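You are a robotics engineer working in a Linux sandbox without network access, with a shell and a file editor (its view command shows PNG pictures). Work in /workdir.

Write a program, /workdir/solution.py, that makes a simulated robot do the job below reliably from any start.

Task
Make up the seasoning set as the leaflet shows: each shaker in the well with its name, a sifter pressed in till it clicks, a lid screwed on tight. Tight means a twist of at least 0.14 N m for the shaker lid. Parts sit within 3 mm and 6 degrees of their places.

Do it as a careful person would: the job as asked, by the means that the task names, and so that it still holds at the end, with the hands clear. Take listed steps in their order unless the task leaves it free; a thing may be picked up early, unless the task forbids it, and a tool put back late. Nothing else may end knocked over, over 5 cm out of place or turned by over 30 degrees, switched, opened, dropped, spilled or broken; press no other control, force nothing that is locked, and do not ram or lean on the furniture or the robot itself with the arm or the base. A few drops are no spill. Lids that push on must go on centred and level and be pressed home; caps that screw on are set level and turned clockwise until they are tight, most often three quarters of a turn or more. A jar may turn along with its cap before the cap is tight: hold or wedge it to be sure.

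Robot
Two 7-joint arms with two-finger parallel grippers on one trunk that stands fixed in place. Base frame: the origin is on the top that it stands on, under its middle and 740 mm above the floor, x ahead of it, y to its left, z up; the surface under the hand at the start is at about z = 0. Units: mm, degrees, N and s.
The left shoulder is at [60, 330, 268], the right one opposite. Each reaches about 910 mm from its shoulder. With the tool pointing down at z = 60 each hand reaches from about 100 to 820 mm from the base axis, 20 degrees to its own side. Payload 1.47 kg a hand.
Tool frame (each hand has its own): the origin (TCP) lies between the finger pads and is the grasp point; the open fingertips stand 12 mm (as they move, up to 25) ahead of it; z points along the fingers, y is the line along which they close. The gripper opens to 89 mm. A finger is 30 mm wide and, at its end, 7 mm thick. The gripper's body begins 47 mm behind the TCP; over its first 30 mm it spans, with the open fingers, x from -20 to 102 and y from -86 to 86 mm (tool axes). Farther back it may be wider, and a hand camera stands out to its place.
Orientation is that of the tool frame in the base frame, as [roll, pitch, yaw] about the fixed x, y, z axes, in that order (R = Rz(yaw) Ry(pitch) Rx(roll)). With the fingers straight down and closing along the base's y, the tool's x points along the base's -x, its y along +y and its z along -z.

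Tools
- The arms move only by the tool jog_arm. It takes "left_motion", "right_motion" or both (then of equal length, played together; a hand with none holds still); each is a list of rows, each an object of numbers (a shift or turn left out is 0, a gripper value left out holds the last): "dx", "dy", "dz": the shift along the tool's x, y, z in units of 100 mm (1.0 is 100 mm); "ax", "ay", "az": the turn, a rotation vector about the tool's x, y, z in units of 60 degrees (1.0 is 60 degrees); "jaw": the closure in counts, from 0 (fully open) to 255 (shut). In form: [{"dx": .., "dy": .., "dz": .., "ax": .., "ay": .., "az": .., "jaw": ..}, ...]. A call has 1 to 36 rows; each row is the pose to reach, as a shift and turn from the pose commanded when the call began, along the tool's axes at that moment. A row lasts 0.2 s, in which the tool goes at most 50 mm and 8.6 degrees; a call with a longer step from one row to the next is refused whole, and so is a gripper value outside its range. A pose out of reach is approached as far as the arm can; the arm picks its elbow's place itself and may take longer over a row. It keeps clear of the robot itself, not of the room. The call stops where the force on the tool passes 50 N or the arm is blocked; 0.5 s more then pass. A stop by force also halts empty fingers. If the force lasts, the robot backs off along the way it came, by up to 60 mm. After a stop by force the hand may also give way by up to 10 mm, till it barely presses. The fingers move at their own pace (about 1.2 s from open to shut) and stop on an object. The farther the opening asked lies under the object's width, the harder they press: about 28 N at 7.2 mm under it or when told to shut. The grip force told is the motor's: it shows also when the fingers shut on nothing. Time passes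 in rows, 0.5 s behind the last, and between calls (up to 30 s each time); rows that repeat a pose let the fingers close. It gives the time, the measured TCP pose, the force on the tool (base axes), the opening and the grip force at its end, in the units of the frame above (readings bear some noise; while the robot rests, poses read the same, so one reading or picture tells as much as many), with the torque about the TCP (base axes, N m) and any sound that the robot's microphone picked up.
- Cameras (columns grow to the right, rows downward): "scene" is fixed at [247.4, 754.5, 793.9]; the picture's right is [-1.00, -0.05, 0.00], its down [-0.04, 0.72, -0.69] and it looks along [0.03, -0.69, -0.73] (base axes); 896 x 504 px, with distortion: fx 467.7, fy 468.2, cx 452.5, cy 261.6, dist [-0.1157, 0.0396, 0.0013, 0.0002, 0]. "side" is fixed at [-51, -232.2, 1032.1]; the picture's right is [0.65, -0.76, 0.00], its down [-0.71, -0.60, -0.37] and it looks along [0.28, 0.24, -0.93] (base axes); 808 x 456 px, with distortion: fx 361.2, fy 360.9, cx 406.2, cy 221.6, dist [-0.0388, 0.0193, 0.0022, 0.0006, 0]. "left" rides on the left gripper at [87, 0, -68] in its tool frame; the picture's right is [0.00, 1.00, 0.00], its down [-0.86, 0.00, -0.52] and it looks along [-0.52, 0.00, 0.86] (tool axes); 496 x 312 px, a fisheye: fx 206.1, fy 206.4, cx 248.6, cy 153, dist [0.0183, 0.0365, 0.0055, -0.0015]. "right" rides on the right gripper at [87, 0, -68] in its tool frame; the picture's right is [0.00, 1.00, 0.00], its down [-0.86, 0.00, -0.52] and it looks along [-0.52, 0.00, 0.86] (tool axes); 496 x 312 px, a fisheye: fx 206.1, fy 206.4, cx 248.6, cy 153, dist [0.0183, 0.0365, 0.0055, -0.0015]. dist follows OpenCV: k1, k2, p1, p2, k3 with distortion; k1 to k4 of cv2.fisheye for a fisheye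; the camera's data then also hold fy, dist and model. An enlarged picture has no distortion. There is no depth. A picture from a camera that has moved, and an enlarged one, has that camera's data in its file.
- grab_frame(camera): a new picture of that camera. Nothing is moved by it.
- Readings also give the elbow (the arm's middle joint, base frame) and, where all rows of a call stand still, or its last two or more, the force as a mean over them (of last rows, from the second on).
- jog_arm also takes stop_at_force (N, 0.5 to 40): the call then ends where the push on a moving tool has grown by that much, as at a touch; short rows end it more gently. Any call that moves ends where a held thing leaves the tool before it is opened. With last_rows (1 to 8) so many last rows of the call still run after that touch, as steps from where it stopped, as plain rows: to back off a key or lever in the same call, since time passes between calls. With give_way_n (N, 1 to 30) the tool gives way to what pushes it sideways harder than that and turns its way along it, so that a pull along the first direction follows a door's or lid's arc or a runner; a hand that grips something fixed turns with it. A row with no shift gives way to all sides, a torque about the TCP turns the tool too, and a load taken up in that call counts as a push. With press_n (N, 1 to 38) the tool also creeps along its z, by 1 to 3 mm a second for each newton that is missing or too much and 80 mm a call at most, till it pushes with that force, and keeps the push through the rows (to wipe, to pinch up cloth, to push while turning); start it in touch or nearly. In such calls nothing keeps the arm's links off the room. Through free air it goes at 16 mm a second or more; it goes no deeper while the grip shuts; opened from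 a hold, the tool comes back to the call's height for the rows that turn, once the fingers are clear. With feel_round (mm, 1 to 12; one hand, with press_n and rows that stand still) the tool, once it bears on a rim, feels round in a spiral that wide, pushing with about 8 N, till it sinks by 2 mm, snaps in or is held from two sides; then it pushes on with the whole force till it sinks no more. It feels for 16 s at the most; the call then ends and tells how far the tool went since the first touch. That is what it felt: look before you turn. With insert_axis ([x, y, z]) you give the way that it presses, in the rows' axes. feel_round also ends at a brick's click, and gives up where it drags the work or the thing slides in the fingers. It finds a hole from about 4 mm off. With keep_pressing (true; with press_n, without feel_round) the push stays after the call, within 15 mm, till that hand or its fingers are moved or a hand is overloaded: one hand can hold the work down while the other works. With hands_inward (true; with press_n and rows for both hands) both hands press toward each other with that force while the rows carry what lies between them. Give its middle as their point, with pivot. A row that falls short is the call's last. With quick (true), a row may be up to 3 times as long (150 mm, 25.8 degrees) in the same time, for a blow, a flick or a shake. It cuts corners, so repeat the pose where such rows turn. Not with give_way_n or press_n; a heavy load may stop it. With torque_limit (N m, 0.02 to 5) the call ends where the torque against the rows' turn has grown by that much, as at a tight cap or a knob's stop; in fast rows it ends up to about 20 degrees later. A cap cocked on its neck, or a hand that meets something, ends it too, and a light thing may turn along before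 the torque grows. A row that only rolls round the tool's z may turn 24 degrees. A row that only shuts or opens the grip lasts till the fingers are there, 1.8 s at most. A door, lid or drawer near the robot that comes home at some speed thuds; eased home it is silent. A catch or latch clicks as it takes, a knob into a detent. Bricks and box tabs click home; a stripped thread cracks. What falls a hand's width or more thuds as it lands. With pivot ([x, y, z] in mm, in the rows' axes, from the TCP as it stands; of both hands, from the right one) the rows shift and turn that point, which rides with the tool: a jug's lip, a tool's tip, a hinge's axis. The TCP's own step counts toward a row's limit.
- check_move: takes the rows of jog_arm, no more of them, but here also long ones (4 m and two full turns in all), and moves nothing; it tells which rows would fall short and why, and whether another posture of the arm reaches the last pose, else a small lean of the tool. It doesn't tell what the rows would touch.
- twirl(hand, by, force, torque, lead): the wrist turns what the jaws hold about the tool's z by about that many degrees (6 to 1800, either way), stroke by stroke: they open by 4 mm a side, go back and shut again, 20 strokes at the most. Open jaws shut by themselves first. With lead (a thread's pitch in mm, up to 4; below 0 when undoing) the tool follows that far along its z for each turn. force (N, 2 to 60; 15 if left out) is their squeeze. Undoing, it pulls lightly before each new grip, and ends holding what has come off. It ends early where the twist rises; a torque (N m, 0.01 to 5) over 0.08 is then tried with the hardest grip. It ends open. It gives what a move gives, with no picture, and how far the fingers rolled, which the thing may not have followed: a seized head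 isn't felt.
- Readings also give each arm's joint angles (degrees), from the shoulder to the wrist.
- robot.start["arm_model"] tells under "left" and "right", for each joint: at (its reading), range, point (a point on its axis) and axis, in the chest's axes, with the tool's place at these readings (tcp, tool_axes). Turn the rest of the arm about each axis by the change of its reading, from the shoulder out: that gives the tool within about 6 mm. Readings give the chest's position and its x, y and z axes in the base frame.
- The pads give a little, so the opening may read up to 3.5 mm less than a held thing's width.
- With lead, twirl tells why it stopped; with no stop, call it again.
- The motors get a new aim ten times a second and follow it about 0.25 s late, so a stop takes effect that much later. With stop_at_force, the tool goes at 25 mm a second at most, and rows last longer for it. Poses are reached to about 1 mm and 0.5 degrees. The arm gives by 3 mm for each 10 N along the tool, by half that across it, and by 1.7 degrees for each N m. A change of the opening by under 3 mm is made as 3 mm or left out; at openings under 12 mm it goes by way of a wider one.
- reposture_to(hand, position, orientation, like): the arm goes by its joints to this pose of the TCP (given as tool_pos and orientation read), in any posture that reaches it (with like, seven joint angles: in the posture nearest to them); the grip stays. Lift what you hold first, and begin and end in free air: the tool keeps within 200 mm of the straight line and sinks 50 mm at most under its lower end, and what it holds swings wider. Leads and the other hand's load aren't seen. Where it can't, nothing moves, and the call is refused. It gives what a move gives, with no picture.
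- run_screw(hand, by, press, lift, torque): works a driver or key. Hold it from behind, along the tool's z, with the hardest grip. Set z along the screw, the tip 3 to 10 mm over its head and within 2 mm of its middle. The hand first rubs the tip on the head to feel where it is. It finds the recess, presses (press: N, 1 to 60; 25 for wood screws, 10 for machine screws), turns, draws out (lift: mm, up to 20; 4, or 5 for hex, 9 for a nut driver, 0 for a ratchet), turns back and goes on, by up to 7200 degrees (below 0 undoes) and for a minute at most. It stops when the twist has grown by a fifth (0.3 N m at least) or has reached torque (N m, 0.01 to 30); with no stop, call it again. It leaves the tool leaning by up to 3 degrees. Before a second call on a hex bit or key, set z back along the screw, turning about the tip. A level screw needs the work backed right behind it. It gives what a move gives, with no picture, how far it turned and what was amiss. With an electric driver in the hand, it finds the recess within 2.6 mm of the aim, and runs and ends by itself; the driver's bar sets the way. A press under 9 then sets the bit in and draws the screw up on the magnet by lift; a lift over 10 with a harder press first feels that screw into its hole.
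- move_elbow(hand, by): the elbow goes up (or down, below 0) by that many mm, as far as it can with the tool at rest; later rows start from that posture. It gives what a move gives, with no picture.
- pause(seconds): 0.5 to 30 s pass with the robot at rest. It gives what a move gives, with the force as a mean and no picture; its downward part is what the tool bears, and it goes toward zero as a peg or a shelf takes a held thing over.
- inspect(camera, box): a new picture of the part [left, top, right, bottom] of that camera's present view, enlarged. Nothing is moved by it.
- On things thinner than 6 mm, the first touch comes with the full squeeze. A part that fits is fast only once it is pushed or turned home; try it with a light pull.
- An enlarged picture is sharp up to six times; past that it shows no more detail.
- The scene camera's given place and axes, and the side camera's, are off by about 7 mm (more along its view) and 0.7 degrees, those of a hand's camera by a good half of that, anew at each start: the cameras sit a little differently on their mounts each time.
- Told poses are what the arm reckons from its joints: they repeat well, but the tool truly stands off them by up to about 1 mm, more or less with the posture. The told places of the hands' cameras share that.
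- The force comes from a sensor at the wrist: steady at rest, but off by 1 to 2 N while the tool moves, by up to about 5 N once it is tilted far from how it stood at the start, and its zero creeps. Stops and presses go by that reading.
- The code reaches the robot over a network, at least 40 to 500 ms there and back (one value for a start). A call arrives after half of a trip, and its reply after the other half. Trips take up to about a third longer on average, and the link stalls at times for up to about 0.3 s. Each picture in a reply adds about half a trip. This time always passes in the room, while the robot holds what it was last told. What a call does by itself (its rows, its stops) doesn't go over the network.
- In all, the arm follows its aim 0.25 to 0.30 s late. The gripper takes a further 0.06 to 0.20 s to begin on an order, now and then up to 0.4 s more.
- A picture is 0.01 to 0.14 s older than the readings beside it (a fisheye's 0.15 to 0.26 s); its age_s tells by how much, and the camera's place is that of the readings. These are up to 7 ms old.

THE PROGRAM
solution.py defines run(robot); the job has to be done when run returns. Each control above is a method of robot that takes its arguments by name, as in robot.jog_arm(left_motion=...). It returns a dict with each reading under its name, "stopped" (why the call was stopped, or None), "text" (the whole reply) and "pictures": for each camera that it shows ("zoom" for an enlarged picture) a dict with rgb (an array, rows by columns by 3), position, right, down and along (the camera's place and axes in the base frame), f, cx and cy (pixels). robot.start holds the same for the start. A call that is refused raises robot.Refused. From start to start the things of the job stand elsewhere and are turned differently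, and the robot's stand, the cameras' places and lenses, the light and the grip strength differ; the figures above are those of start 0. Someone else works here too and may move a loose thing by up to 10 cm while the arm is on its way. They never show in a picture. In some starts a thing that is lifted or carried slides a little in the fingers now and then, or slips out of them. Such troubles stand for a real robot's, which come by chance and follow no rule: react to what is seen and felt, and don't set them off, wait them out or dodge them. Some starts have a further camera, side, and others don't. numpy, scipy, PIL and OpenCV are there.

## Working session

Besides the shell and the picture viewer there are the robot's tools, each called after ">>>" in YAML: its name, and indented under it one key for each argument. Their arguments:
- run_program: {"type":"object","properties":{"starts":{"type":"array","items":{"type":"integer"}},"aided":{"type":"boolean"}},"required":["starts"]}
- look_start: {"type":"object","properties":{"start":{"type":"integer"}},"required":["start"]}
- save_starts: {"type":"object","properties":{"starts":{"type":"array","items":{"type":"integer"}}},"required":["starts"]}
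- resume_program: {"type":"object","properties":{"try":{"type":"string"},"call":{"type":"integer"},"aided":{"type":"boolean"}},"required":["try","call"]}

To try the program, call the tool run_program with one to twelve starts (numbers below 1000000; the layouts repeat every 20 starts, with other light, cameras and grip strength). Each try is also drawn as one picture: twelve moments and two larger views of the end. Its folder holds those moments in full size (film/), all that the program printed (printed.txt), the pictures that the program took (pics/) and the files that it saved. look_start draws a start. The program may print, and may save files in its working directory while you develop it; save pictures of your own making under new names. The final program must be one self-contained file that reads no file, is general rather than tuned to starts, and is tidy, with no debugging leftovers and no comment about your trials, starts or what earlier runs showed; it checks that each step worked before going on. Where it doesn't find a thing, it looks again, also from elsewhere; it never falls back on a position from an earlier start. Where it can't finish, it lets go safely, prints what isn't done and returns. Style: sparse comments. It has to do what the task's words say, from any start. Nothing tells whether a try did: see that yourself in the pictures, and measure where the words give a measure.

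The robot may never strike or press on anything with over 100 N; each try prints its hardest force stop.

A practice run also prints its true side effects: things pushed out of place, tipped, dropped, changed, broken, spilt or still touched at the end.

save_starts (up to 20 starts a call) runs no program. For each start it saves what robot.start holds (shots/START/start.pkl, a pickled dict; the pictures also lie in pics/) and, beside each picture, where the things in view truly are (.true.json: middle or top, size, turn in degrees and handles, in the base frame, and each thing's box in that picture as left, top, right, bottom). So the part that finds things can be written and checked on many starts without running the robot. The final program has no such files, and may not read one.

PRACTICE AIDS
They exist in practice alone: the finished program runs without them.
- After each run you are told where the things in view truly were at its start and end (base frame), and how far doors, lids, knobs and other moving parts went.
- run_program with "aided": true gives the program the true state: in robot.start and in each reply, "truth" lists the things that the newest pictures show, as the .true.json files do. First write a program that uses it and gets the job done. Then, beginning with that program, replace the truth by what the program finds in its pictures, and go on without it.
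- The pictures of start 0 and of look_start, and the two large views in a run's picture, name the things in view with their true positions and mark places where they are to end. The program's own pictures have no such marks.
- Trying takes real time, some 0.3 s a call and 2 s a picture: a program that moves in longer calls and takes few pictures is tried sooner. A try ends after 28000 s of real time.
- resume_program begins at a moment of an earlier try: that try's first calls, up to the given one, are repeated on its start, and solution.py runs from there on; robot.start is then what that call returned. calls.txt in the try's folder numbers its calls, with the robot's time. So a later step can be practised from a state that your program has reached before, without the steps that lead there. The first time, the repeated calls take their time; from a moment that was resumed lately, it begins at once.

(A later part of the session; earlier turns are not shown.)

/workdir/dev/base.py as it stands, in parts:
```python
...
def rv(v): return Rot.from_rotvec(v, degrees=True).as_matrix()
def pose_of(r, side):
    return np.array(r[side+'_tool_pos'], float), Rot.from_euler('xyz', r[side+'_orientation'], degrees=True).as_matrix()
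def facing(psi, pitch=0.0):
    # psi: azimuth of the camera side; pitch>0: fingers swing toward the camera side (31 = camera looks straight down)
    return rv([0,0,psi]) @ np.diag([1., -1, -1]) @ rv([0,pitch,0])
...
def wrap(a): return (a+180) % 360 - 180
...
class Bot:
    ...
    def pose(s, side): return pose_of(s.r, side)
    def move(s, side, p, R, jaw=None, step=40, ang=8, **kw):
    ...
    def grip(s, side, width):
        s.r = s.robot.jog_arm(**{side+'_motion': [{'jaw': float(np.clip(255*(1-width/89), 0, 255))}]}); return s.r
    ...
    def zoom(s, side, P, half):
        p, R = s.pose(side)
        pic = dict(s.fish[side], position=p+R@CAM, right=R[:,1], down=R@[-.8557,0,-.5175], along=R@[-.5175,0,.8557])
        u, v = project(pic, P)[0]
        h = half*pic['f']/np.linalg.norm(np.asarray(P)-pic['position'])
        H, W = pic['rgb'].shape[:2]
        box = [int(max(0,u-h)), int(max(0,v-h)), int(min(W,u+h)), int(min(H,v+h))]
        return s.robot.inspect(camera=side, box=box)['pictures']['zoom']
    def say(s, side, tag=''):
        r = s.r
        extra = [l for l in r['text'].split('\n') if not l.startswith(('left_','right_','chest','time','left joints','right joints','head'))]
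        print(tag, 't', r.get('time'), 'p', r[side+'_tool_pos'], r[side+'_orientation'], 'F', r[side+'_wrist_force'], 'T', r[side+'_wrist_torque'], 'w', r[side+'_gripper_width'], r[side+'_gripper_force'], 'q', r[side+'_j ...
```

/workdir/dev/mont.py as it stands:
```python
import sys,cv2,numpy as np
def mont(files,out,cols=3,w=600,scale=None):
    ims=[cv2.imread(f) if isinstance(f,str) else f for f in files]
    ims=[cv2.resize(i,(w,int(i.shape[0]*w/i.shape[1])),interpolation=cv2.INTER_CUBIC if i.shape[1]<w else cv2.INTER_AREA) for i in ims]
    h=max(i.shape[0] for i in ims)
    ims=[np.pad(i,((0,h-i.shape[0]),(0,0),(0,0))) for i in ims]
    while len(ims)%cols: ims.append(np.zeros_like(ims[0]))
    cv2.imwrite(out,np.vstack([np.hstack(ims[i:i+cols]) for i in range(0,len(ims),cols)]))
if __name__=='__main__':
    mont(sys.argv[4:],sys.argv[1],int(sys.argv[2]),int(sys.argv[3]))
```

View /workdir/pics/a.png

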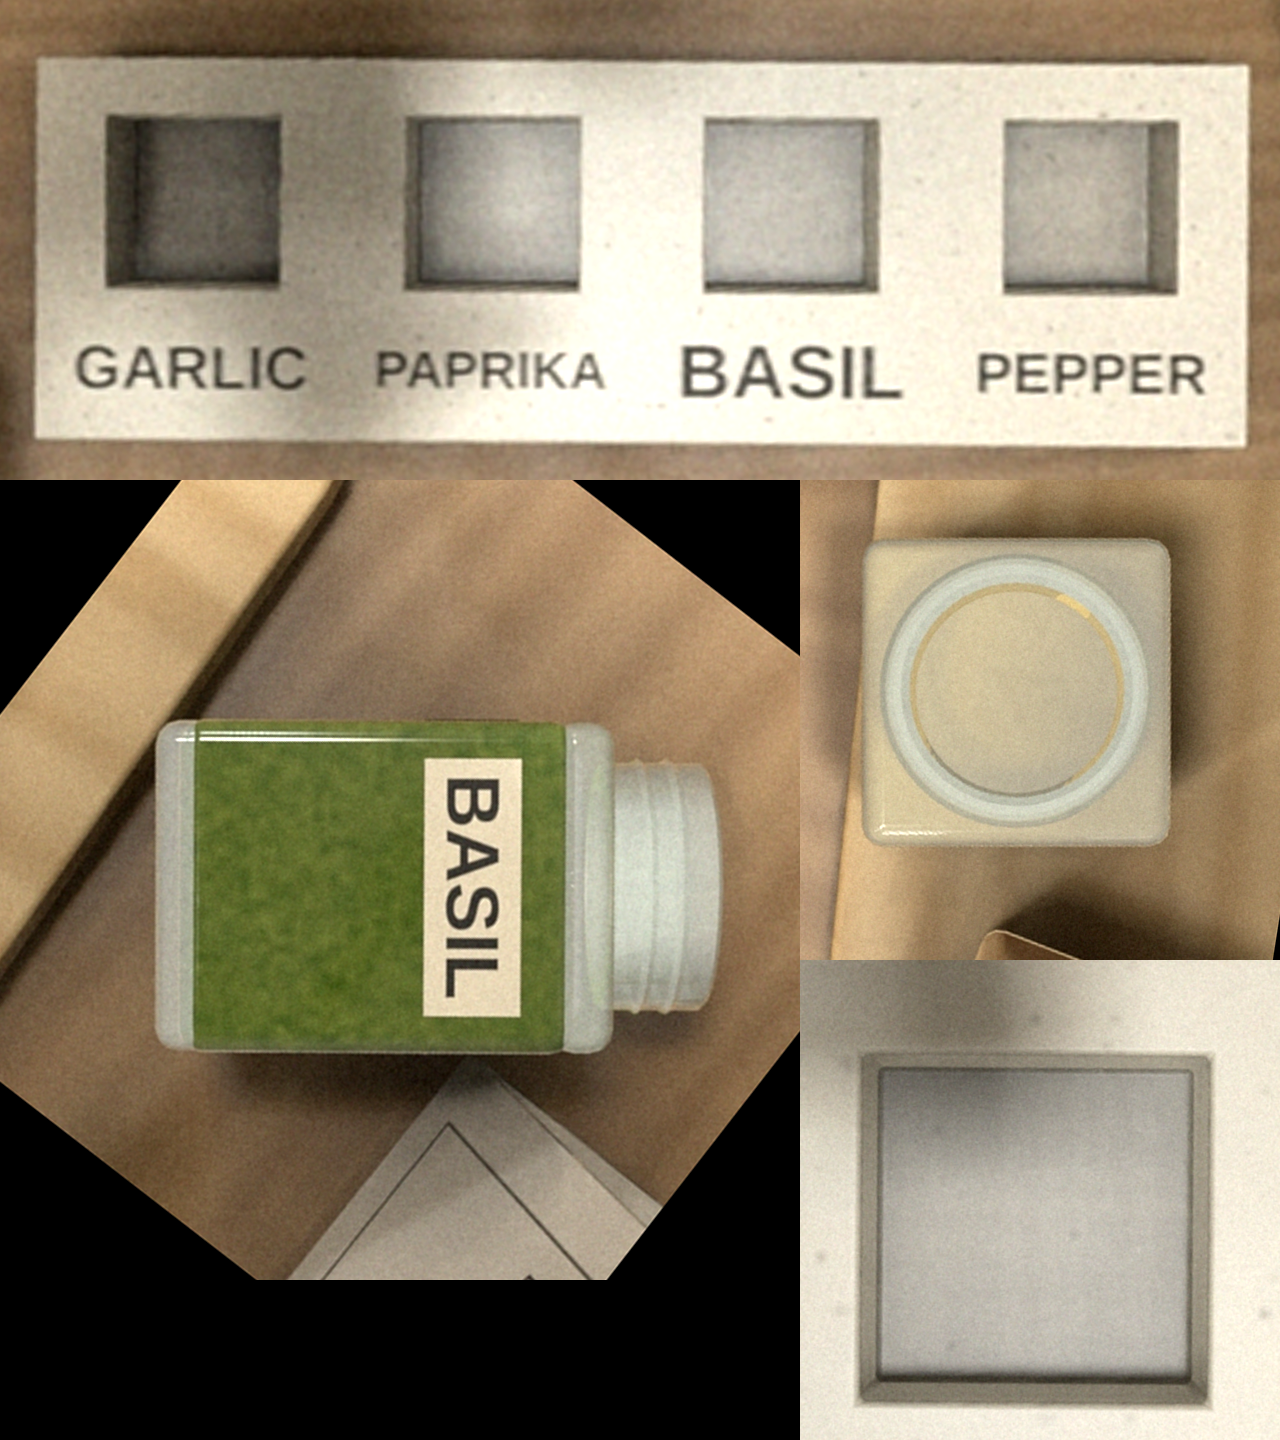

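View /workdir/pics/b.png

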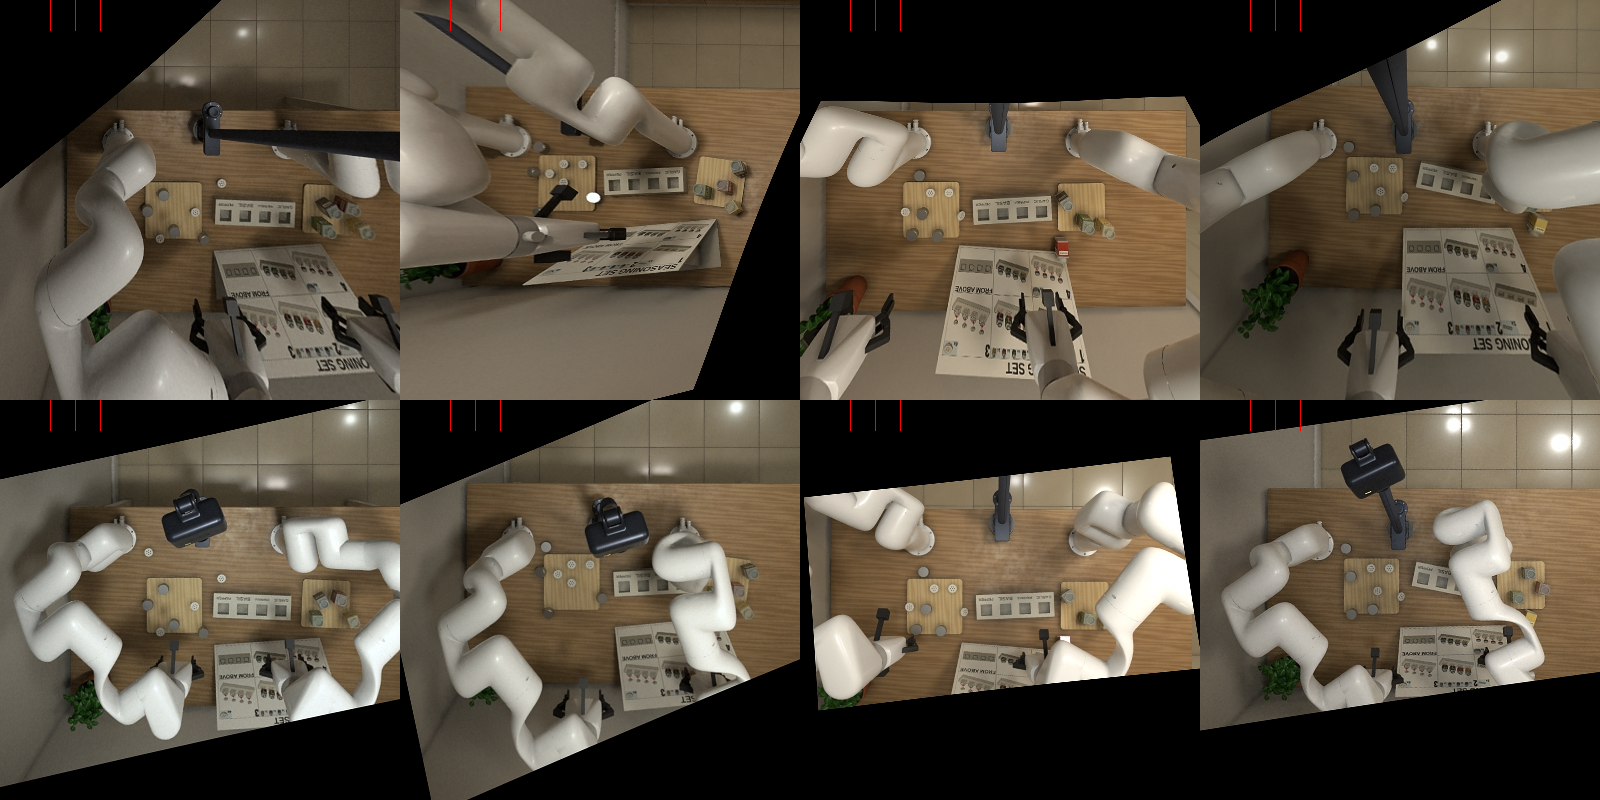

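```bash
cd /workdir
cat > dev/kin.py <<'EOF'
def ry(a):
    c, s = np.cos(a), np.sin(a)
    o = np.zeros_like(c)
    return np.stack([c, o, s, o, o + 1, o, -s, o, c], -1).reshape(np.shape(c) + (3, 3))


def rz(a):
    c, s = np.cos(a), np.sin(a)
    o = np.zeros_like(c)
    return np.stack([c, -s, o, s, c, o, o, o, o + 1], -1).reshape(np.shape(c) + (3, 3))


class Chain:
    """Closed-form kinematics of one arm, from the model that the robot tells."""

    def __init__(self, model, chest):
        points = np.array(model['point'] + [model['tcp']], float)
        axes = np.array(model['axis'], float)
        for j, angle in enumerate(model['at']):
            back = rv(-angle * axes[j] / np.linalg.norm(axes[j]))
            points[j + 1:] = (points[j + 1:] - points[j]) @ back.T + points[j]
            axes[j + 1:] = axes[j + 1:] @ back.T
        self.sign = np.sign(axes[:, 1] + axes[:, 2])
        self.limits = np.array(model['range'], float)
        self.shoulder = points[0] + chest
        self.upper, self.fore, self.hand = np.diff(points[[0, 3, 5, 7]], axis=0) * [1, 0, 1]

    def postures(self, p, R):
        """All postures (degrees) that reach a pose, with the points that outline their elbows."""
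        q7 = np.radians(np.arange(-174.0, 175, 2))
        R6 = R @ np.diag([-1.0, -1, 1]) @ rz(-q7)
        reach = p - R6 @ self.hand - self.shoulder
        a, b = np.linalg.norm(self.upper), np.linalg.norm(self.fore)
        with np.errstate(invalid='ignore'):
            bend = np.arccos(((reach ** 2).sum(1) - a * a - b * b) / (2 * a * b))
            q4 = bend + np.arctan2(*self.upper[::2]) - np.arctan2(*self.fore[::2])
            v = ry(-q4) @ self.upper + self.fore
            u = np.einsum('nji,nj->ni', R6, reach)
            q5 = np.arcsin(-u[:, 1] / v[:, 0])
        q4, q7, u, v, R6 = (np.concatenate([x, x]) for x in (q4, q7, u, v, R6))
        q5 = np.r_[q5, np.pi - q5]
        q6 = np.arctan2(v[:, 0] * np.cos(q5), v[:, 2]) - np.arctan2(u[:, 0], u[:, 2])
        R4 = R6 @ ry(-q6) @ rz(-q5)
        R3 = R4 @ ry(-q4)
        q1 = np.arctan2(R3[:, 1, 2], R3[:, 0, 2])
        q2 = np.arccos(np.clip(R3[:, 2, 2], -1, 1))
        q3 = np.arctan2(R3[:, 2, 1], -R3[:, 2, 0])
        q = np.degrees(np.c_[q1, q2, q3, q4, q5, q6, q7])
        q = np.r_[q, q * [1, -1, 1, 1, 1, 1, 1] + [180, 0, 180, 0, 0, 0, 0]] * self.sign
        q[:, [0, 2, 4, 5]] = wrap(q[:, [0, 2, 4, 5]])
        elbow = self.shoulder + R3 @ self.upper
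        outline = np.stack([elbow, elbow - R3[:, :, 0] * self.upper[0], elbow + R4[:, :, 0] * self.fore[0]], 1)
        outline = np.r_[outline, outline]
        ok = ((q > self.limits[:, 0]) & (q < self.limits[:, 1])).all(1)
        return q[ok], outline[ok]
EOF
cat > dev/t1.py <<'EOF'
exec(open('/workdir/dev/base.py').read()); exec(open('/workdir/dev/kin.py').read())
import time
np.set_printoptions(precision=1,suppress=True,linewidth=200)
d=pickle.load(open('/workdir/shots/0/start.pkl','rb'))
ch={s:Chain(d['arm_model'][s],np.array(d['chest position'])) for s in ('left','right')}
for s in ch:
    p,R=pose_of(d,s); t=time.time(); q,o=ch[s].postures(p,R); t=time.time()-t
    i=np.abs(q-d[s+'_joint angles']).sum(1).argmin(); print(s,len(q),q[i],d[s+'_joint angles'],o[i,0],d[s+'_elbow'],t)
def best(s,p,R):
    c=ch[s]; q,o=c.postures(np.array(p,float),R)
    if not len(q): return None
    m=np.minimum(q-c.limits[:,0],c.limits[:,1]-q); m[:,3]=np.minimum(q[:,3]-35,181-q[:,3])*2
    cost=(np.clip(30-m,0,None)**2).sum(1)/100+(q[:,2]/60)**2+(q[:,4]/60)**2+(np.clip(-380-o[:,:,1].min(1),0,None)/15)**2
    i=cost.argmin(); return cost[i],q[i],o[i,0]
for s in ch:
  for z in (35,130):
    print(s,'z',z)
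    for x in range(50,500,50):
        row=''
        for y in range(600,-400,-50):
            az=np.degrees(np.arctan2(y-ch[s].shoulder[1],x-60))
            r=best(s,(x,y,z),facing(az))
            row+=' %4.1f'%min(r[0],99) if r else '    -'
        print('%3d'%x,row)
print('   ',''.join(' %4d'%y for y in range(600,-400,-50)))
EOF
python3 dev/t1.py
```

```text
left 189 [  34.6  -15.6    1.7  114.7    0.2   81.  -144. ] [37.8, -15.6, -1.0, 114.7, -0.6, 80.9, -143.3] [ 35.8 344.7 564.4] [38.2, 348.1, 563.9] 0.0012617111206054688
right 239 [  76.5  -34.7  -43.9  121.3  -23.4   85.6 -140. ] [77.8, -35.5, -44.5, 121.4, -24.2, 86.0, -139.1] [  63.7 -470.3  530.5] [66.2, -473.8, 528.1] 0.0009152889251708984
left z 35
 50   0.4  4.9  5.6  8.1 16.7    -    - 14.3  7.3  5.2  3.9  0.1  0.0  0.0  0.0  0.0  0.0  0.0  0.0  0.0
100   0.3  4.5  5.4  7.6 14.3    -    - 12.5  7.0  5.0  3.6  0.0  0.0  0.0  0.0  0.0  0.0  0.0  0.0  0.0
150   0.0  3.2  4.9  6.4  8.7 11.9 11.4  8.1  6.0  5.0  2.4  0.0  0.0  0.0  0.0  0.0  0.0  0.0  0.0  0.0
200   0.0  1.0  4.8  5.0  6.1  6.7  6.7  5.9  4.9  4.1  0.5  0.0  0.0  0.0  0.0  0.0  0.0  0.0  0.0  0.0
250   0.0  0.0  1.5  4.4  5.0  4.9  4.9  5.0  3.9  0.9  0.0  0.0  0.0  0.0  0.0  0.0  0.0  0.0  0.0  0.0
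300   0.0  0.0  0.0  0.5  2.0  2.9  2.8  1.7  0.3  0.0  0.0  0.0  0.0  0.0  0.0  0.0  0.0  0.0  0.0  8.9
350   0.0  0.0  0.0  0.0  0.0  0.0  0.0  0.0  0.0  0.4  0.0  0.0  0.0  0.0  0.0  0.0  0.0  0.0  0.0    -
400   0.0  0.0  0.0  0.0  0.0  0.0  0.0  0.0  0.0  0.0  0.0  0.0  0.0  0.0  0.0  0.0  0.0  0.0  2.6    -
450   0.0  0.0  0.0  0.0  0.0  0.0  0.0  0.0  0.0  0.0  0.0  0.0  0.0  0.0  0.0  0.0  0.0  0.0    -    -
left z 130
 50   0.0  1.4  4.5  6.5 11.3 23.2 20.3  9.8  6.1  3.4  0.8  0.0  0.0  0.0  0.0  0.0  0.0  0.0  0.0  0.0
100   0.0  1.2  4.0  6.2  9.8 16.6 15.4  8.7  6.0  3.1  0.6  0.0  0.0  0.0  0.0  0.0  0.0  0.0  0.0  0.0
150   0.0  0.4  2.5  5.9  6.7  8.4  8.1  6.4  5.9  2.1  0.1  0.0  0.0  0.0  0.0  0.0  0.0  0.0  0.0  0.0
200   0.0  0.0  1.3  3.1  5.9  6.0  5.9  5.6  2.6  0.9  0.0  0.0  0.0  0.0  0.0  0.0  0.0  0.0  0.0  0.0
250   0.0  0.0  0.0  1.1  2.1  2.6  2.5  2.0  0.8  0.0  0.0  0.0  0.0  0.0  0.0  0.0  0.0  0.0  0.0  2.2
300   0.0  0.0  0.0  0.0  0.1  0.3  0.3  0.0  0.0  0.0  0.0  0.0  0.0  0.0  0.0  0.0  0.0  0.0  0.0    -
350   0.0  0.0  0.0  0.0  0.0  0.0  0.0  0.0  0.0  0.0  0.0  0.0  0.0  0.0  0.0  0.0  0.0  0.0  0.0    -
400   0.0  0.0  0.0  0.0  0.0  0.0  0.0  0.0  0.0  0.0  0.0  0.0  0.0  0.0  0.0  0.0  0.0  0.0    -    -
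450   0.0  0.0  0.0  0.0  0.0  0.0  0.0  0.0  0.0  0.0  0.0  0.0  0.0  0.0  0.0  0.0  0.0  0.1    -    -
right z 35
 50     -    -    -    -    -  0.0  0.0  0.0  0.0  0.0  0.0  0.0  0.0  0.1  5.2  5.2  7.3 16.5    -    -
100     -    -    -    -    -  0.0  0.0  0.0  0.0  0.0  0.0  0.0  0.0  0.0  5.1  5.0  7.0 12.5    -    -
150     -    -    -    -    -  0.0  0.0  0.0  0.0  0.0  0.0  0.0  0.0  0.0  2.5  5.0  6.0  8.1 11.5 11.9
200     -    -    -    -    -  0.0  0.0  0.0  0.0  0.0  0.0  0.0  0.0  0.0  0.5  4.1  4.9  5.9  6.7  6.7
250     -    -    -    -    -  0.0  0.0  0.0  0.0  0.0  0.0  0.0  0.0  0.0  0.0  0.9  3.9  5.0  4.9  4.9
300     -    -    -    -    -  9.4  0.0  0.0  0.0  0.0  0.0  0.0  0.0  0.0  0.0  0.0  0.3  1.7  2.8  2.9
350     -    -    -    -    -    -  0.0  0.0  0.0  0.0  0.0  0.0  0.0  0.0  0.0  0.0  0.0  0.0  0.0  0.0
400     -    -    -    -    -    -  2.8  0.0  0.0  0.0  0.0  0.0  0.0  0.0  0.0  0.0  0.0  0.0  0.0  0.0
450     -    -    -    -    -    -    -  0.0  0.0  0.0  0.0  0.0  0.0  0.0  0.0  0.0  0.0  0.0  0.0  0.0
right z 130
 50     -    -    -    -    -  0.0  0.0  0.0  0.0  0.0  0.0  0.0  2.6  3.7  5.9  5.8  6.3 11.5 22.7 23.3
100     -    -    -    -    -  0.0  0.0  0.0  0.0  0.0  0.0  0.0  1.8  2.3  2.6  5.8  6.0  8.7 15.4 16.7
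150     -    -    -    -    -  0.0  0.0  0.0  0.0  0.0  0.0  0.0  0.8  1.5  1.7  2.1  5.9  6.4  8.1  8.4
200     -    -    -    -    -  0.0  0.0  0.0  0.0  0.0  0.0  0.0  0.1  0.7  1.0  1.1  2.6  5.6  5.9  6.0
250     -    -    -    -    -  2.3  0.0  0.0  0.0  0.0  0.0  0.0  0.0  0.2  0.4  0.4  0.8  2.0  2.5  2.6
300     -    -    -    -    -    -  0.0  0.0  0.0  0.0  0.0  0.0  0.0  0.0  0.0  0.1  0.0  0.0  0.2  0.3
350     -    -    -    -    -    -  0.0  0.0  0.0  0.0  0.0  0.0  0.0  0.0  0.0  0.0  0.0  0.0  0.0  0.0
400     -    -    -    -    -    -    -  0.0  0.0  0.0  0.0  0.0  0.0  0.0  0.0  0.0  0.0  0.0  0.0  0.0
450     -    -    -    -    -    -    -  0.1  0.0  0.0  0.0  0.0  0.0  0.0  0.0  0.0  0.0  0.0  0.0  0.0
      600  550  500  450  400  350  300  250  200  150  100   50    0  -50 -100 -150 -200 -250 -300 -350
```

```bash
cd /workdir; cat > dev/exp.py <<'EOF'
def tip(w): return 12 + np.sqrt(55**2-(35.465-(44.5-w/2))**2) - 42.04
class Bot2(Bot):
    def __init__(s, robot):
        super().__init__(robot)
        s.ch = {k: Chain(robot.start['arm_model'][k], np.array(robot.start['chest position'])) for k in ('left','right')}
    def best(s, side, p, R):
        c = s.ch[side]; q, o = c.postures(np.array(p, float), R)
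        m = np.minimum(q-c.limits[:,0], c.limits[:,1]-q); m[:,3] = np.minimum(q[:,3]-35, 181-q[:,3])*2
        now = np.array(s.r[side+'_joint angles'])
        cost = (np.clip(30-m,0,None)**2).sum(1)/100+(q[:,2]/60)**2+(q[:,4]/60)**2+(np.clip(-380-o[:,:,1].min(1),0,None)/15)**2
        return q[cost.argmin()]
    def rep(s, side, p, R):
        q = s.best(side, p, R); t = s.r['time']
        s.r = s.robot.reposture_to(hand=side, position=[float(x) for x in p], orientation=[float(x) for x in Rot.from_matrix(R).as_euler('xyz', degrees=True)], like=[float(x) for x in q])
        print('rep', np.round(q,1), 'dt', round(s.r['time']-t,1)); s.say(side)
    def still(s, side, n=2, **kw):
        s.r = s.robot.jog_arm(**{side+'_motion': [{}]*n}, **kw); return s.r
def truth(robot):
    return robot.grab_frame(camera='scene')['truth']
def find(th, name, near=None):
    c = [t for t in th if t['name'] == name]
    if near is not None: c.sort(key=lambda t: np.hypot(t['centre'][0]-near[0], t['centre'][1]-near[1]))
    return c[0]
def well(blk, i):
    return np.array(blk['centre'])*[1,1,0] + rv([0,0,blk['yaw']]) @ [-112.5+75*i, 12, 0]
EOF
cat dev/base.py dev/kin.py dev/exp.py > solution.py; cat >> solution.py <<'EOF'

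def run(robot):
    b = Bot2(robot); L='left'; Rr='right'
    th = robot.start['truth']; blk = find(th, 'seasoning block')
    b.rep(Rr, [430,-280,280], facing(20))
    b.rep(L, [350,311,250], facing(-101))
    sh = find(th, 'basil shaker'); c = np.array(sh['centre'])
    R = facing(sh['yaw']-180)
    b.move(L, [c[0],c[1],150], R, jaw=255*(1-62/89)); b.say(L,'above')
    b.zoom(L, c, 55)
    sh = find(truth(robot), 'basil shaker'); c = np.array(sh['centre']); R = facing(sh['yaw']-180)
    b.move(L, [c[0],c[1],150], R)
    b.move(L, [c[0],c[1],67.6], R, step=20); b.say(L,'down')
    b.grip(L, 34); b.say(L,'grip')
    b.move(L, [c[0],c[1],160], R); b.say(L,'up')
    b.zoom(L, b.pose(L)[0]-[0,0,15], 50)
    w = well(blk, 2); R = facing(blk['yaw'])
    b.move(L, w+[0,0,160], R); b.move(L, w+[0,0,100], R); b.move(L, w+[0,0,95], R); b.say(L,'over well')
    b.zoom(L, w+[0,0,40], 55)
    b.move(L, w+[0,0,55], R, step=4, stop_at_force=5); b.say(L,'in')
    b.still(L, 3); b.say(L,'still')
    b.grip(L, 56); b.say(L,'open')
    b.move(L, w+[0,0,150], R); b.zoom(L, w+[0,0,60], 50)
    b.move(L, [350,450,250], facing(0)); b.say(L,'park')
    th = truth(robot); print(find(th,'basil shaker'), w)
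    c = np.array(find(th, 'sifter', (345,-126))['centre']); R = facing(40)
    b.move(Rr, [c[0],c[1],110], R, jaw=255*(1-50/89)); b.say(Rr,'above')
    c = np.array(find(truth(robot), 'sifter', c)['centre'])
    b.move(Rr, [c[0],c[1],50], R)
    b.move(Rr, [c[0],c[1],25], R, step=2, stop_at_force=3); b.say(Rr,'touch board')
    print('tip', tip(50))
    b.move(Rr, [c[0],c[1],10+5.5+tip(33)], R); b.say(Rr,'grip height')
    b.grip(Rr, 26); b.say(Rr,'grip')
    b.move(Rr, [c[0],c[1],140], R)
    b.zoom(Rr, b.pose(Rr)[0]-[0,0,20], 30)
    R = facing(60)
    b.move(Rr, w+[0,0,140], R); b.move(Rr, w+[0,0,114], R); b.say(Rr,'over')
    b.zoom(Rr, w+[0,0,85], 35)
    b.move(Rr, w+[0,0,95], R, step=1, stop_at_force=3); b.say(Rr,'touch')
    b.zoom(Rr, w+[0,0,80], 35)
    for f in (6, 12, 18, 24, 30):
        b.still(Rr, 6, press_n=f); b.say(Rr,'press %d'%f)
    b.grip(Rr, 50); b.say(Rr,'open')
    b.move(Rr, w+[0,0,125], R); b.zoom(Rr, w+[0,0,80], 35)
    b.grip(Rr, 0)
    b.move(Rr, w+[0,0,95], R, step=2, stop_at_force=3); b.say(Rr,'touch top')
    for f in (10, 20, 30):
        b.still(Rr, 6, press_n=f); b.say(Rr,'press %d'%f)
    b.move(Rr, w+[0,0,140], R, jaw=255*(1-60/89)); b.zoom(Rr, w+[0,0,80], 35)
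    th = truth(robot); print(find(th,'basil shaker'), find(th,'sifter',w))
    c = np.array(find(th, 'shaker lid', (401,-169))['centre']); R = facing(40)
    b.move(Rr, [c[0],c[1],140], R); b.move(Rr, [c[0],c[1],100], R)
    c = np.array(find(truth(robot), 'shaker lid', c)['centre'])
    b.move(Rr, [c[0],c[1],100], R)
    b.move(Rr, [c[0],c[1],10+5+tip(41)], R, step=20); b.grip(Rr, 34); b.say(Rr,'grip lid')
    b.move(Rr, [c[0],c[1],140], R)
    b.zoom(Rr, b.pose(Rr)[0]-[0,0,15], 35)
    R = facing(0)
    b.move(Rr, w+[0,0,140], R); b.move(Rr, w+[0,0,118], R); b.say(Rr,'over')
    b.move(Rr, w+[0,0,90], R, step=1.5, stop_at_force=3); b.say(Rr,'touch')
    b.still(Rr, 5, press_n=6); b.say(Rr,'press')
    b.zoom(Rr, w+[0,0,80], 35)
    for k in range(8):
        b.r = robot.jog_arm(right_motion=[{'az': 0.15*i} for i in range(1,6)], press_n=5, torque_limit=0.16); b.say(Rr,'turn')
        if b.r['stopped']: break
        if k % 2 == 1:
            print(find(truth(robot),'shaker lid',w))
            b.grip(Rr, 54); p = b.pose(Rr)[0]; b.move(Rr, p, facing(60)); b.grip(Rr, 33)
    b.r = robot.twirl(hand=Rr, by=360, force=30, torque=0.18, lead=3); b.say(Rr,'twirl')
    b.move(Rr, w+[0,0,150], facing(60), jaw=0); b.zoom(Rr, w+[0,0,80], 40)
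    th = truth(robot); print(find(th,'basil shaker'), find(th,'shaker lid',w))
EOF
```

```text
(no output)
```

>>> run_program:
  starts: [3]
  aided: true

```text
start 3: the program ran to its end; ended at 131 s after 91 calls; force stops 0; side effects: none; picture: runs/005_start3/film.png
truly, at the start (base frame, mm): seasoning block middle [300.0, 103.0, 15.0], turned -84.0 degrees; garlic shaker middle [366.0, 472.0, 46.0], turned -106.0 degrees; paprika shaker middle [274.0, 426.0, 46.0], turned -98.0 degrees; basil shaker middle [347.0, 311.0, 46.0], turned 79.0 degrees; pepper shaker middle [255.0, 356.0, 46.0], turned 1.0 degrees; sifter middle [255.0, -143.0, 16.0], turned 90.0 degrees; sifter middle [254.0, -215.0, 16.0], turned 90.0 degrees; sifter middle [345.0, -126.0, 16.0], turned 1.0 degrees; sifter middle [366.0, -231.0, 16.0], turned -3.0 degrees; shaker lid middle [193.0, -274.0, 10.0], turned -157.0 degrees; shaker lid middle [326.0, -287.0, 20.0], turned 90.0 degrees; shaker lid middle [401.0, -169.0, 20.0], turned -166.0 degrees; shaker lid middle [408.0, -309.0, 20.0], turned 178.0 degrees; lid board middle [326.0, -215.0, 5.0], turned -90.0 degrees; seasoning set leaflet middle [568.0, 84.0, 133.0], turned -87.0 degrees; basil plant middle [625.0, -511.0, 125.0], turned -90.0 degrees
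truly, at the end (base frame, mm): seasoning block middle [300.0, 103.0, 15.0], turned -84.0 degrees; garlic shaker middle [366.0, 472.0, 46.0], turned -106.0 degrees; paprika shaker middle [274.0, 426.0, 46.0], turned -98.0 degrees; basil shaker middle [316.0, 67.0, 46.0], turned 97.0 degrees; pepper shaker middle [255.0, 356.0, 46.0], turned 1.0 degrees; sifter middle [255.0, -143.0, 16.0], turned 90.0 degrees; sifter middle [254.0, -215.0, 16.0], turned 90.0 degrees; sifter middle [316.0, 67.0, 82.0], turned 14.0 degrees; sifter middle [366.0, -231.0, 16.0], turned -3.0 degrees; shaker lid middle [193.0, -274.0, 10.0], turned -157.0 degrees; shaker lid middle [326.0, -287.0, 20.0], turned 90.0 degrees; shaker lid middle [316.0, 67.0, 81.0], turned 119.0 degrees; shaker lid middle [408.0, -309.0, 20.0], turned 178.0 degrees; seasoning set leaflet middle [568.0, 84.0, 133.0], turned -87.0 degrees; shaker board middle [320.0, 380.0, 5.0], turned -90.0 degrees; lid board middle [326.0, -215.0, 5.0], turned -90.0 degrees
l [135.9, -253.8, 545.9] None []
turn t 80.3 p [316.0, 67.5, 104.1] [179.8, 0.0, -89.7] F [-0.6, -0.6, 5.3] T [-0.03, 0.11, 0.03] w 41.6 21.7 q [38.4, 11.2, 19.2, 126.0, -5.0, 43.6, 150.5] el [132.2, -250.9, 546.0] None []
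{'name': 'shaker lid', 'centre': [316.0, 67.0, 85.0], 'size': [42.0, 42.0, 20.0], 'yaw': 66.0, 'tilt': 0, 'foot_top_z': [75.0, 95.0]}
turn t 90.0 p [315.5, 66.9, 101.0] [179.7, 0.0, 14.9] F [-0.6, -1.3, 4.0] T [-0.1, -0.02, 0.02] w 41.6 24.2 q [28.7, 12.5, 29.2, 126.0, -9.1, 43.7, 49.1] el [143.0, -256.1, 543.9] None []
turn t 91.6 p [315.1, 67.2, 100.5] [179.9, -0.2, -30.2] F [-1.1, -1.0, 4.7] T [-0.15, 0.05, 0.03] w 41.6 24.8 q [34.1, 11.9, 23.7, 126.2, -7.2, 43.2, 92.7] el [137.0, -252.0, 545.0] None []
{'name': 'shaker lid', 'centre': [316.0, 67.0, 84.0], 'size': [42.0, 42.0, 20.0], 'yaw': -24.0, 'tilt': 0, 'foot_top_z': [74.0, 94.0]}
turn t 99.1 p [315.3, 66.9, 97.2] [179.7, 0.0, 14.8] F [-2.1, -2.0, 4.6] T [0.03, 0.01, 0.03] w 41.6 22.2 q [29.9, 12.7, 28.0, 126.2, -9.1, 43.0, 49.1] el [143.0, -254.0, 543.9] None []
turn t 100.7 p [315.4, 67.2, 96.7] [179.7, -0.1, -30.1] F [-1.8, -1.4, 4.2] T [-0.06, 0.06, 0.02] w 41.6 22.4 q [35.3, 12.4, 22.4, 126.1, -7.0, 43.0, 92.5] el [137.9, -250.0, 543.9] None []
{'name': 'shaker lid', 'centre': [316.0, 67.0, 83.0], 'size': [42.0, 42.0, 20.0], 'yaw': -113.0, 'tilt': 0, 'foot_top_z': [73.0, 93.0]}
turn t 108.3 p [315.2, 67.0, 94.4] [179.9, -0.2, 15.3] F [-2.3, -2.4, 4.9] T [-0.08, 0.06, 0.03] w 41.6 22.4 q [30.8, 12.8, 27.0, 126.6, -8.9, 42.2, 48.6] el [143.1, -252.9, 543.0] None []
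turn t 110.0 p [315.4, 67.1, 93.8] [180.0, 0.0, -30.0] F [-2.1, -3.2, 5.5] T [-0.04, 0.05, 0.03] w 41.6 22.2 q [36.3, 12.5, 21.3, 126.5, -6.7, 42.1, 92.2] el [138.0, -249.0, 543.9] None []
{'name': 'shaker lid', 'centre': [316.0, 67.0, 82.0], 'size': [42.0, 42.0, 20.0], 'yaw': 157.0, 'tilt': 0, 'foot_top_z': [72.0, 92.0]}
twirl t 129.6 p [315.4, 66.6, 91.4] [-180.0, 0.0, 24.0] F [0.1, -0.3, -0.1] T [0.03, 0.01, 0.0] w 61.2 0.1 q [30.4, 13.3, 27.2, 126.7, -9.0, 41.8, 39.8] el [145.0, -252.1, 543.0] the twist at the wrist rose to the torque asked for ['fingers rolled: 27.0', 'strokes: 2', 'stopped: the twist at the wrist rose to the torque asked for']
{'name': 'basil shaker', 'centre': [316.0, 67.0, 46.0], 'size': [42.0, 42.0, 72.0], 'yaw': 97.0, 'tilt': 0, 'foot_top_z': [10.0, 82.0]} {'name': 'shaker lid', 'centre': [316.0, 67.0, 81.0], 'size': [42.0, 42.0, 20.0], 'yaw': 119.0, 'tilt': 0, 'foot_top_z': [72.0, 91.0]}
```

```bash
cd /workdir; head -42 runs/005_start3/printed.txt | sed 's/ el \[[^]]*\]//; s/ None \[\]//' | cut -c1-330; P=runs/005_start3/pics; python3 dev/mont.py pics/a.png 6 320 $P/*_zoom.png
```

```text
rep [  8.7 -20.3  -0.8 128.6  -0.3  71.7 -12. ] dt 4.1
 t 4.1 p [430.3, -279.8, 279.7] [180.0, 0.0, 20.1] F [-0.5, -0.2, 0.0] T [0.03, -0.07, 0.0] w 88.8 0.1 q [7.4, -20.2, 0.3, 128.6, 0.1, 71.7, -12.5]
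rep [  2.3 -37.1   1.1 145.8   0.7  71.3 -98. ] dt 1.7
 t 5.8 p [349.9, 311.2, 249.9] [179.9, -0.3, -100.8] F [0.2, 0.3, -0.1] T [-0.04, 0.02, 0.0] w 88.8 0.0 q [2.1, -37.0, 1.1, 145.8, 1.1, 71.3, -98.1]
above t 7.0 p [347.6, 311.3, 150.3] [179.9, 0.3, -101.4] F [-0.3, -0.3, 0.2] T [0.04, -0.04, 0.0] w 62.1 0.0 q [2.9, -31.0, 1.1, 158.8, 0.3, 52.2, -97.8]
down t 9.5 p [347.0, 311.2, 68.0] [179.8, 0.3, -101.2] F [-0.3, 0.1, 0.3] T [-0.01, -0.05, 0.01] w 62.1 0.1 q [3.1, -17.1, 0.8, 164.9, -0.1, 32.3, -97.2]
grip t 11.4 p [346.9, 311.2, 68.0] [179.9, 0.3, -101.2] F [-0.4, -0.1, 0.6] T [-0.01, -0.05, 0.01] w 42.1 21.9 q [3.1, -17.1, 0.8, 164.9, -0.1, 32.3, -97.2]
up t 12.6 p [346.5, 311.3, 159.6] [-179.9, -0.2, -101.2] F [-0.2, 0.4, -1.3] T [-0.06, -0.03, 0.01] w 42.1 22.3 q [2.1, -32.4, 1.5, 158.1, 1.2, 54.2, -98.5]
over well t 16.5 p [315.6, 67.4, 95.2] [-180.0, -0.1, -84.0] F [0.1, 0.1, -1.1] T [-0.01, 0.02, 0.01] w 42.1 22.0 q [12.9, -7.8, 33.3, 148.6, 7.0, 38.1, -43.5]
in t 19.0 p [316.0, 67.3, 68.1] [179.9, 0.1, -84.0] F [-0.8, 0.6, 0.6] T [0.07, 0.04, 0.0] w 42.1 21.5 q [12.1, -2.4, 33.9, 149.6, 2.5, 32.6, -40.1] stopped in row 10 (left hand): the force on the tool changed by as much as was asked; the commanded pose now lies on the row's line, as far along as the tool got ["stopped in row 10
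still t 20.2 p [316.1, 67.2, 68.1] [179.9, 0.1, -84.0] F [-0.4, 0.8, 0.2] T [0.03, 0.03, 0.0] w 42.1 21.5 q [12.1, -2.4, 33.9, 149.6, 2.5, 32.5, -40.2]
open t 21.4 p [316.1, 67.2, 68.1] [179.9, 0.0, -84.0] F [-0.1, 0.0, 0.0] T [-0.01, -0.01, 0.0] w 56.4 0.0 q [12.1, -2.4, 33.9, 149.6, 2.5, 32.5, -40.2]
park t 26.3 p [349.3, 448.9, 251.1] [-179.6, -0.3, 0.2] F [-0.1, 0.1, 0.0] T [-0.02, 0.0, -0.01] w 56.4 0.1 q [-23.6, -32.4, 1.2, 142.7, 0.4, 69.3, -22.6]
{'name': 'basil shaker', 'centre': [316.0, 67.0, 46.0], 'size': [42.0, 42.0, 72.0], 'yaw': 96.0, 'tilt': 0, 'foot_top_z': [10.0, 82.0]} [315.85408012  66.95977048   0.        ]
above t 28.5 p [344.2, -126.0, 109.9] [180.0, 0.2, 40.0] F [0.3, 0.3, 0.4] T [-0.04, 0.04, 0.0] w 49.9 0.0 q [20.7, -12.1, 15.3, 150.8, 4.8, 41.1, -7.9]
touch board t 32.4 p [346.0, -126.6, 32.5] [179.8, 0.1, 40.0] F [0.4, 0.0, 0.7] T [-0.02, 0.01, 0.0] w 49.9 0.2 q [19.4, 2.1, 15.8, 153.5, -1.8, 24.5, -3.1] stopped in row 11 (right hand): the force on the tool changed by as much as was asked; the commanded pose now lies on the row's line, as far along as the tool got ["stopped 
tip 22.59191783509319
grip height t 33.2 p [344.2, -125.6, 40.1] [179.8, 0.0, 40.0] F [0.4, -0.1, 0.2] T [0.02, 0.06, 0.0] w 49.9 0.0 q [19.6, 0.4, 16.1, 153.6, -0.7, 26.0, -3.6]
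grip t 35.3 p [344.5, -126.4, 40.1] [179.9, -0.1, 40.0] F [0.3, 0.1, -0.2] T [-0.02, 0.05, 0.0] w 33.1 16.8 q [19.5, 0.3, 16.1, 153.8, -0.3, 25.8, -4.2]
over t 38.9 p [316.8, 67.1, 114.1] [-179.7, -0.1, 60.4] F [0.0, -0.2, 0.0] T [0.03, 0.0, 0.0] w 33.1 16.6 q [30.7, 10.5, 26.9, 125.6, -6.3, 45.2, 1.2]
touch t 40.6 p [316.5, 67.1, 110.5] [-179.7, 0.0, 60.4] F [-0.1, -0.2, 0.7] T [0.0, 0.03, 0.0] w 33.1 16.7 q [30.8, 11.0, 26.8, 125.7, -6.6, 44.7, 1.5] stopped in row 5 (right hand): the force on the tool changed by as much as was asked; the commanded pose now lies on the row's line, as far along as the tool got ["stopped in row
press 6 t 42.5 p [317.0, 67.2, 109.8] [-179.9, -0.1, 60.3] F [-1.7, -2.3, 6.3] T [-0.03, -0.01, -0.02] w 33.1 16.8 q [30.9, 11.1, 26.7, 125.7, -6.9, 44.4, 1.7]
press 12 t 44.3 p [316.8, 67.3, 108.7] [-179.8, -0.2, 60.5] F [-3.0, -3.0, 10.1] T [-0.03, 0.06, 0.03] w 33.1 17.1 q [30.8, 11.2, 26.8, 125.8, -6.9, 44.2, 1.6]
press 18 t 46.1 p [316.9, 68.2, 108.1] [179.8, 0.1, 60.2] F [-5.2, -6.2, 17.6] T [-0.14, 0.08, 0.08] w 32.9 17.3 q [31.2, 11.5, 26.6, 125.5, -7.6, 44.5, 2.5]
press 24 t 47.9 p [317.0, 68.7, 106.1] [179.9, -0.2, 60.4] F [-7.2, -8.6, 25.8] T [-0.13, 0.23, 0.04] w 32.9 16.1 q [31.1, 11.7, 26.6, 125.7, -7.6, 43.9, 2.4]
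press 30 t 49.7 p [316.9, 68.7, 106.0] [179.9, -0.1, 60.4] F [-8.5, -10.2, 29.9] T [-0.25, 0.23, 0.06] w 32.9 16.6 q [31.2, 11.7, 26.6, 125.7, -7.7, 43.9, 2.5]
open t 51.4 p [316.9, 68.6, 106.2] [179.9, -0.1, 60.4] F [0.4, -0.1, 0.0] T [0.0, 0.05, 0.0] w 49.7 0.0 q [31.2, 11.7, 26.6, 125.7, -7.7, 44.0, 2.5]
touch top t 54.6 p [315.3, 65.4, 109.7] [-179.7, 0.1, 59.7] F [0.1, 0.2, 0.3] T [-0.04, 0.04, 0.0] w 32.9 27.5 q [30.8, 10.8, 26.8, 126.1, -6.4, 44.6, 2.1] stopped in row 2 (right hand): the force on the tool changed by as much as was asked; the commanded pose now lies on the row's line, as far along as the tool got ["stopped in
press 10 t 56.4 p [315.5, 65.8, 109.7] [-179.7, 0.0, 59.8] F [-2.2, -2.2, 9.2] T [-0.05, 0.09, 0.02] w 32.9 28.0 q [30.8, 10.8, 26.8, 126.0, -6.5, 44.5, 2.1]
press 20 t 58.2 p [315.6, 66.1, 109.7] [-179.8, -0.1, 59.8] F [-5.5, -7.5, 20.7] T [-0.1, 0.16, 0.03] w 32.9 27.9 q [30.8, 10.8, 26.8, 126.1, -6.6, 44.4, 2.1]
press 30 t 60.0 p [316.4, 67.4, 106.0] [-179.8, -0.4, 60.0] F [-6.7, -8.7, 29.9] T [-0.16, 0.22, 0.09] w 32.9 27.8 q [30.9, 11.4, 26.7, 126.2, -7.1, 43.5, 2.3]
{'name': 'basil shaker', 'centre': [316.0, 68.0, 46.0], 'size': [42.0, 42.0, 72.0], 'yaw': 96.0, 'tilt': 0, 'foot_top_z': [10.0, 82.0]} {'name': 'sifter', 'centre': [316.0, 68.0, 82.0], 'size': [34.0, 34.0, 11.0], 'yaw': 15.0, 'tilt': 0, 'foot_top_z': [76.0, 87.0]}
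grip lid t 68.7 p [401.3, -169.3, 39.5] [179.9, 0.1, 39.6] F [0.1, -0.2, 0.0] T [0.05, 0.02, 0.0] w 41.6 21.3 q [13.8, 4.8, 11.1, 148.2, -2.3, 27.1, -12.6]
over t 72.9 p [316.1, 66.8, 117.8] [179.7, 0.2, -0.3] F [0.1, -0.3, -0.3] T [0.03, 0.02, 0.01] w 41.6 20.8 q [27.9, 10.6, 30.0, 125.0, -7.3, 46.3, 62.8]
touch t 75.5 p [315.8, 66.5, 105.5] [179.7, 0.2, -0.3] F [0.0, -0.1, 0.5] T [-0.01, 0.03, 0.0] w 41.6 21.6 q [28.2, 12.0, 29.6, 125.8, -8.4, 44.4, 63.6] stopped in row 10 (right hand): the force on the tool changed by as much as was asked; the commanded pose now lies on the row's line, as far along as the tool got ["stopped in r
press t 77.1 p [315.9, 66.7, 105.5] [179.7, 0.2, -0.3] F [-1.3, -2.1, 4.6] T [-0.04, 0.06, -0.03] w 41.6 21.7 q [28.2, 12.1, 29.5, 125.7, -8.5, 44.5, 63.7]
turn t 78.8 p [315.5, 67.4, 104.7] [179.8, 0.0, -44.8] F [-0.3, 0.1, 3.3] T [0.03, 0.1, 0.03] w 41.6 21.2 q [33.5, 11.5, 24.2, 125.9, -6.8, 44.0, 107.0]
turn t 80.3 p [316.0, 67.5, 104.1] [179.8, 0.0, -89.7] F [-0.6, -0.6, 5.3] T [-0.03, 0.11, 0.03] w 41.6 21.7 q [38.4, 11.2, 19.2, 126.0, -5.0, 43.6, 150.5]
{'name': 'shaker lid', 'centre': [316.0, 67.0, 85.0], 'size': [42.0, 42.0, 20.0], 'yaw': 66.0, 'tilt': 0, 'foot_top_z': [75.0, 95.0]}
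turn t 90.0 p [315.5, 66.9, 101.0] [179.7, 0.0, 14.9] F [-0.6, -1.3, 4.0] T [-0.1, -0.02, 0.02] w 41.6 24.2 q [28.7, 12.5, 29.2, 126.0, -9.1, 43.7, 49.1]
turn t 91.6 p [315.1, 67.2, 100.5] [179.9, -0.2, -30.2] F [-1.1, -1.0, 4.7] T [-0.15, 0.05, 0.03] w 41.6 24.8 q [34.1, 11.9, 23.7, 126.2, -7.2, 43.2, 92.7]
{'name': 'shaker lid', 'centre': [316.0, 67.0, 84.0], 'size': [42.0, 42.0, 20.0], 'yaw': -24.0, 'tilt': 0, 'foot_top_z': [74.0, 94.0]}
```

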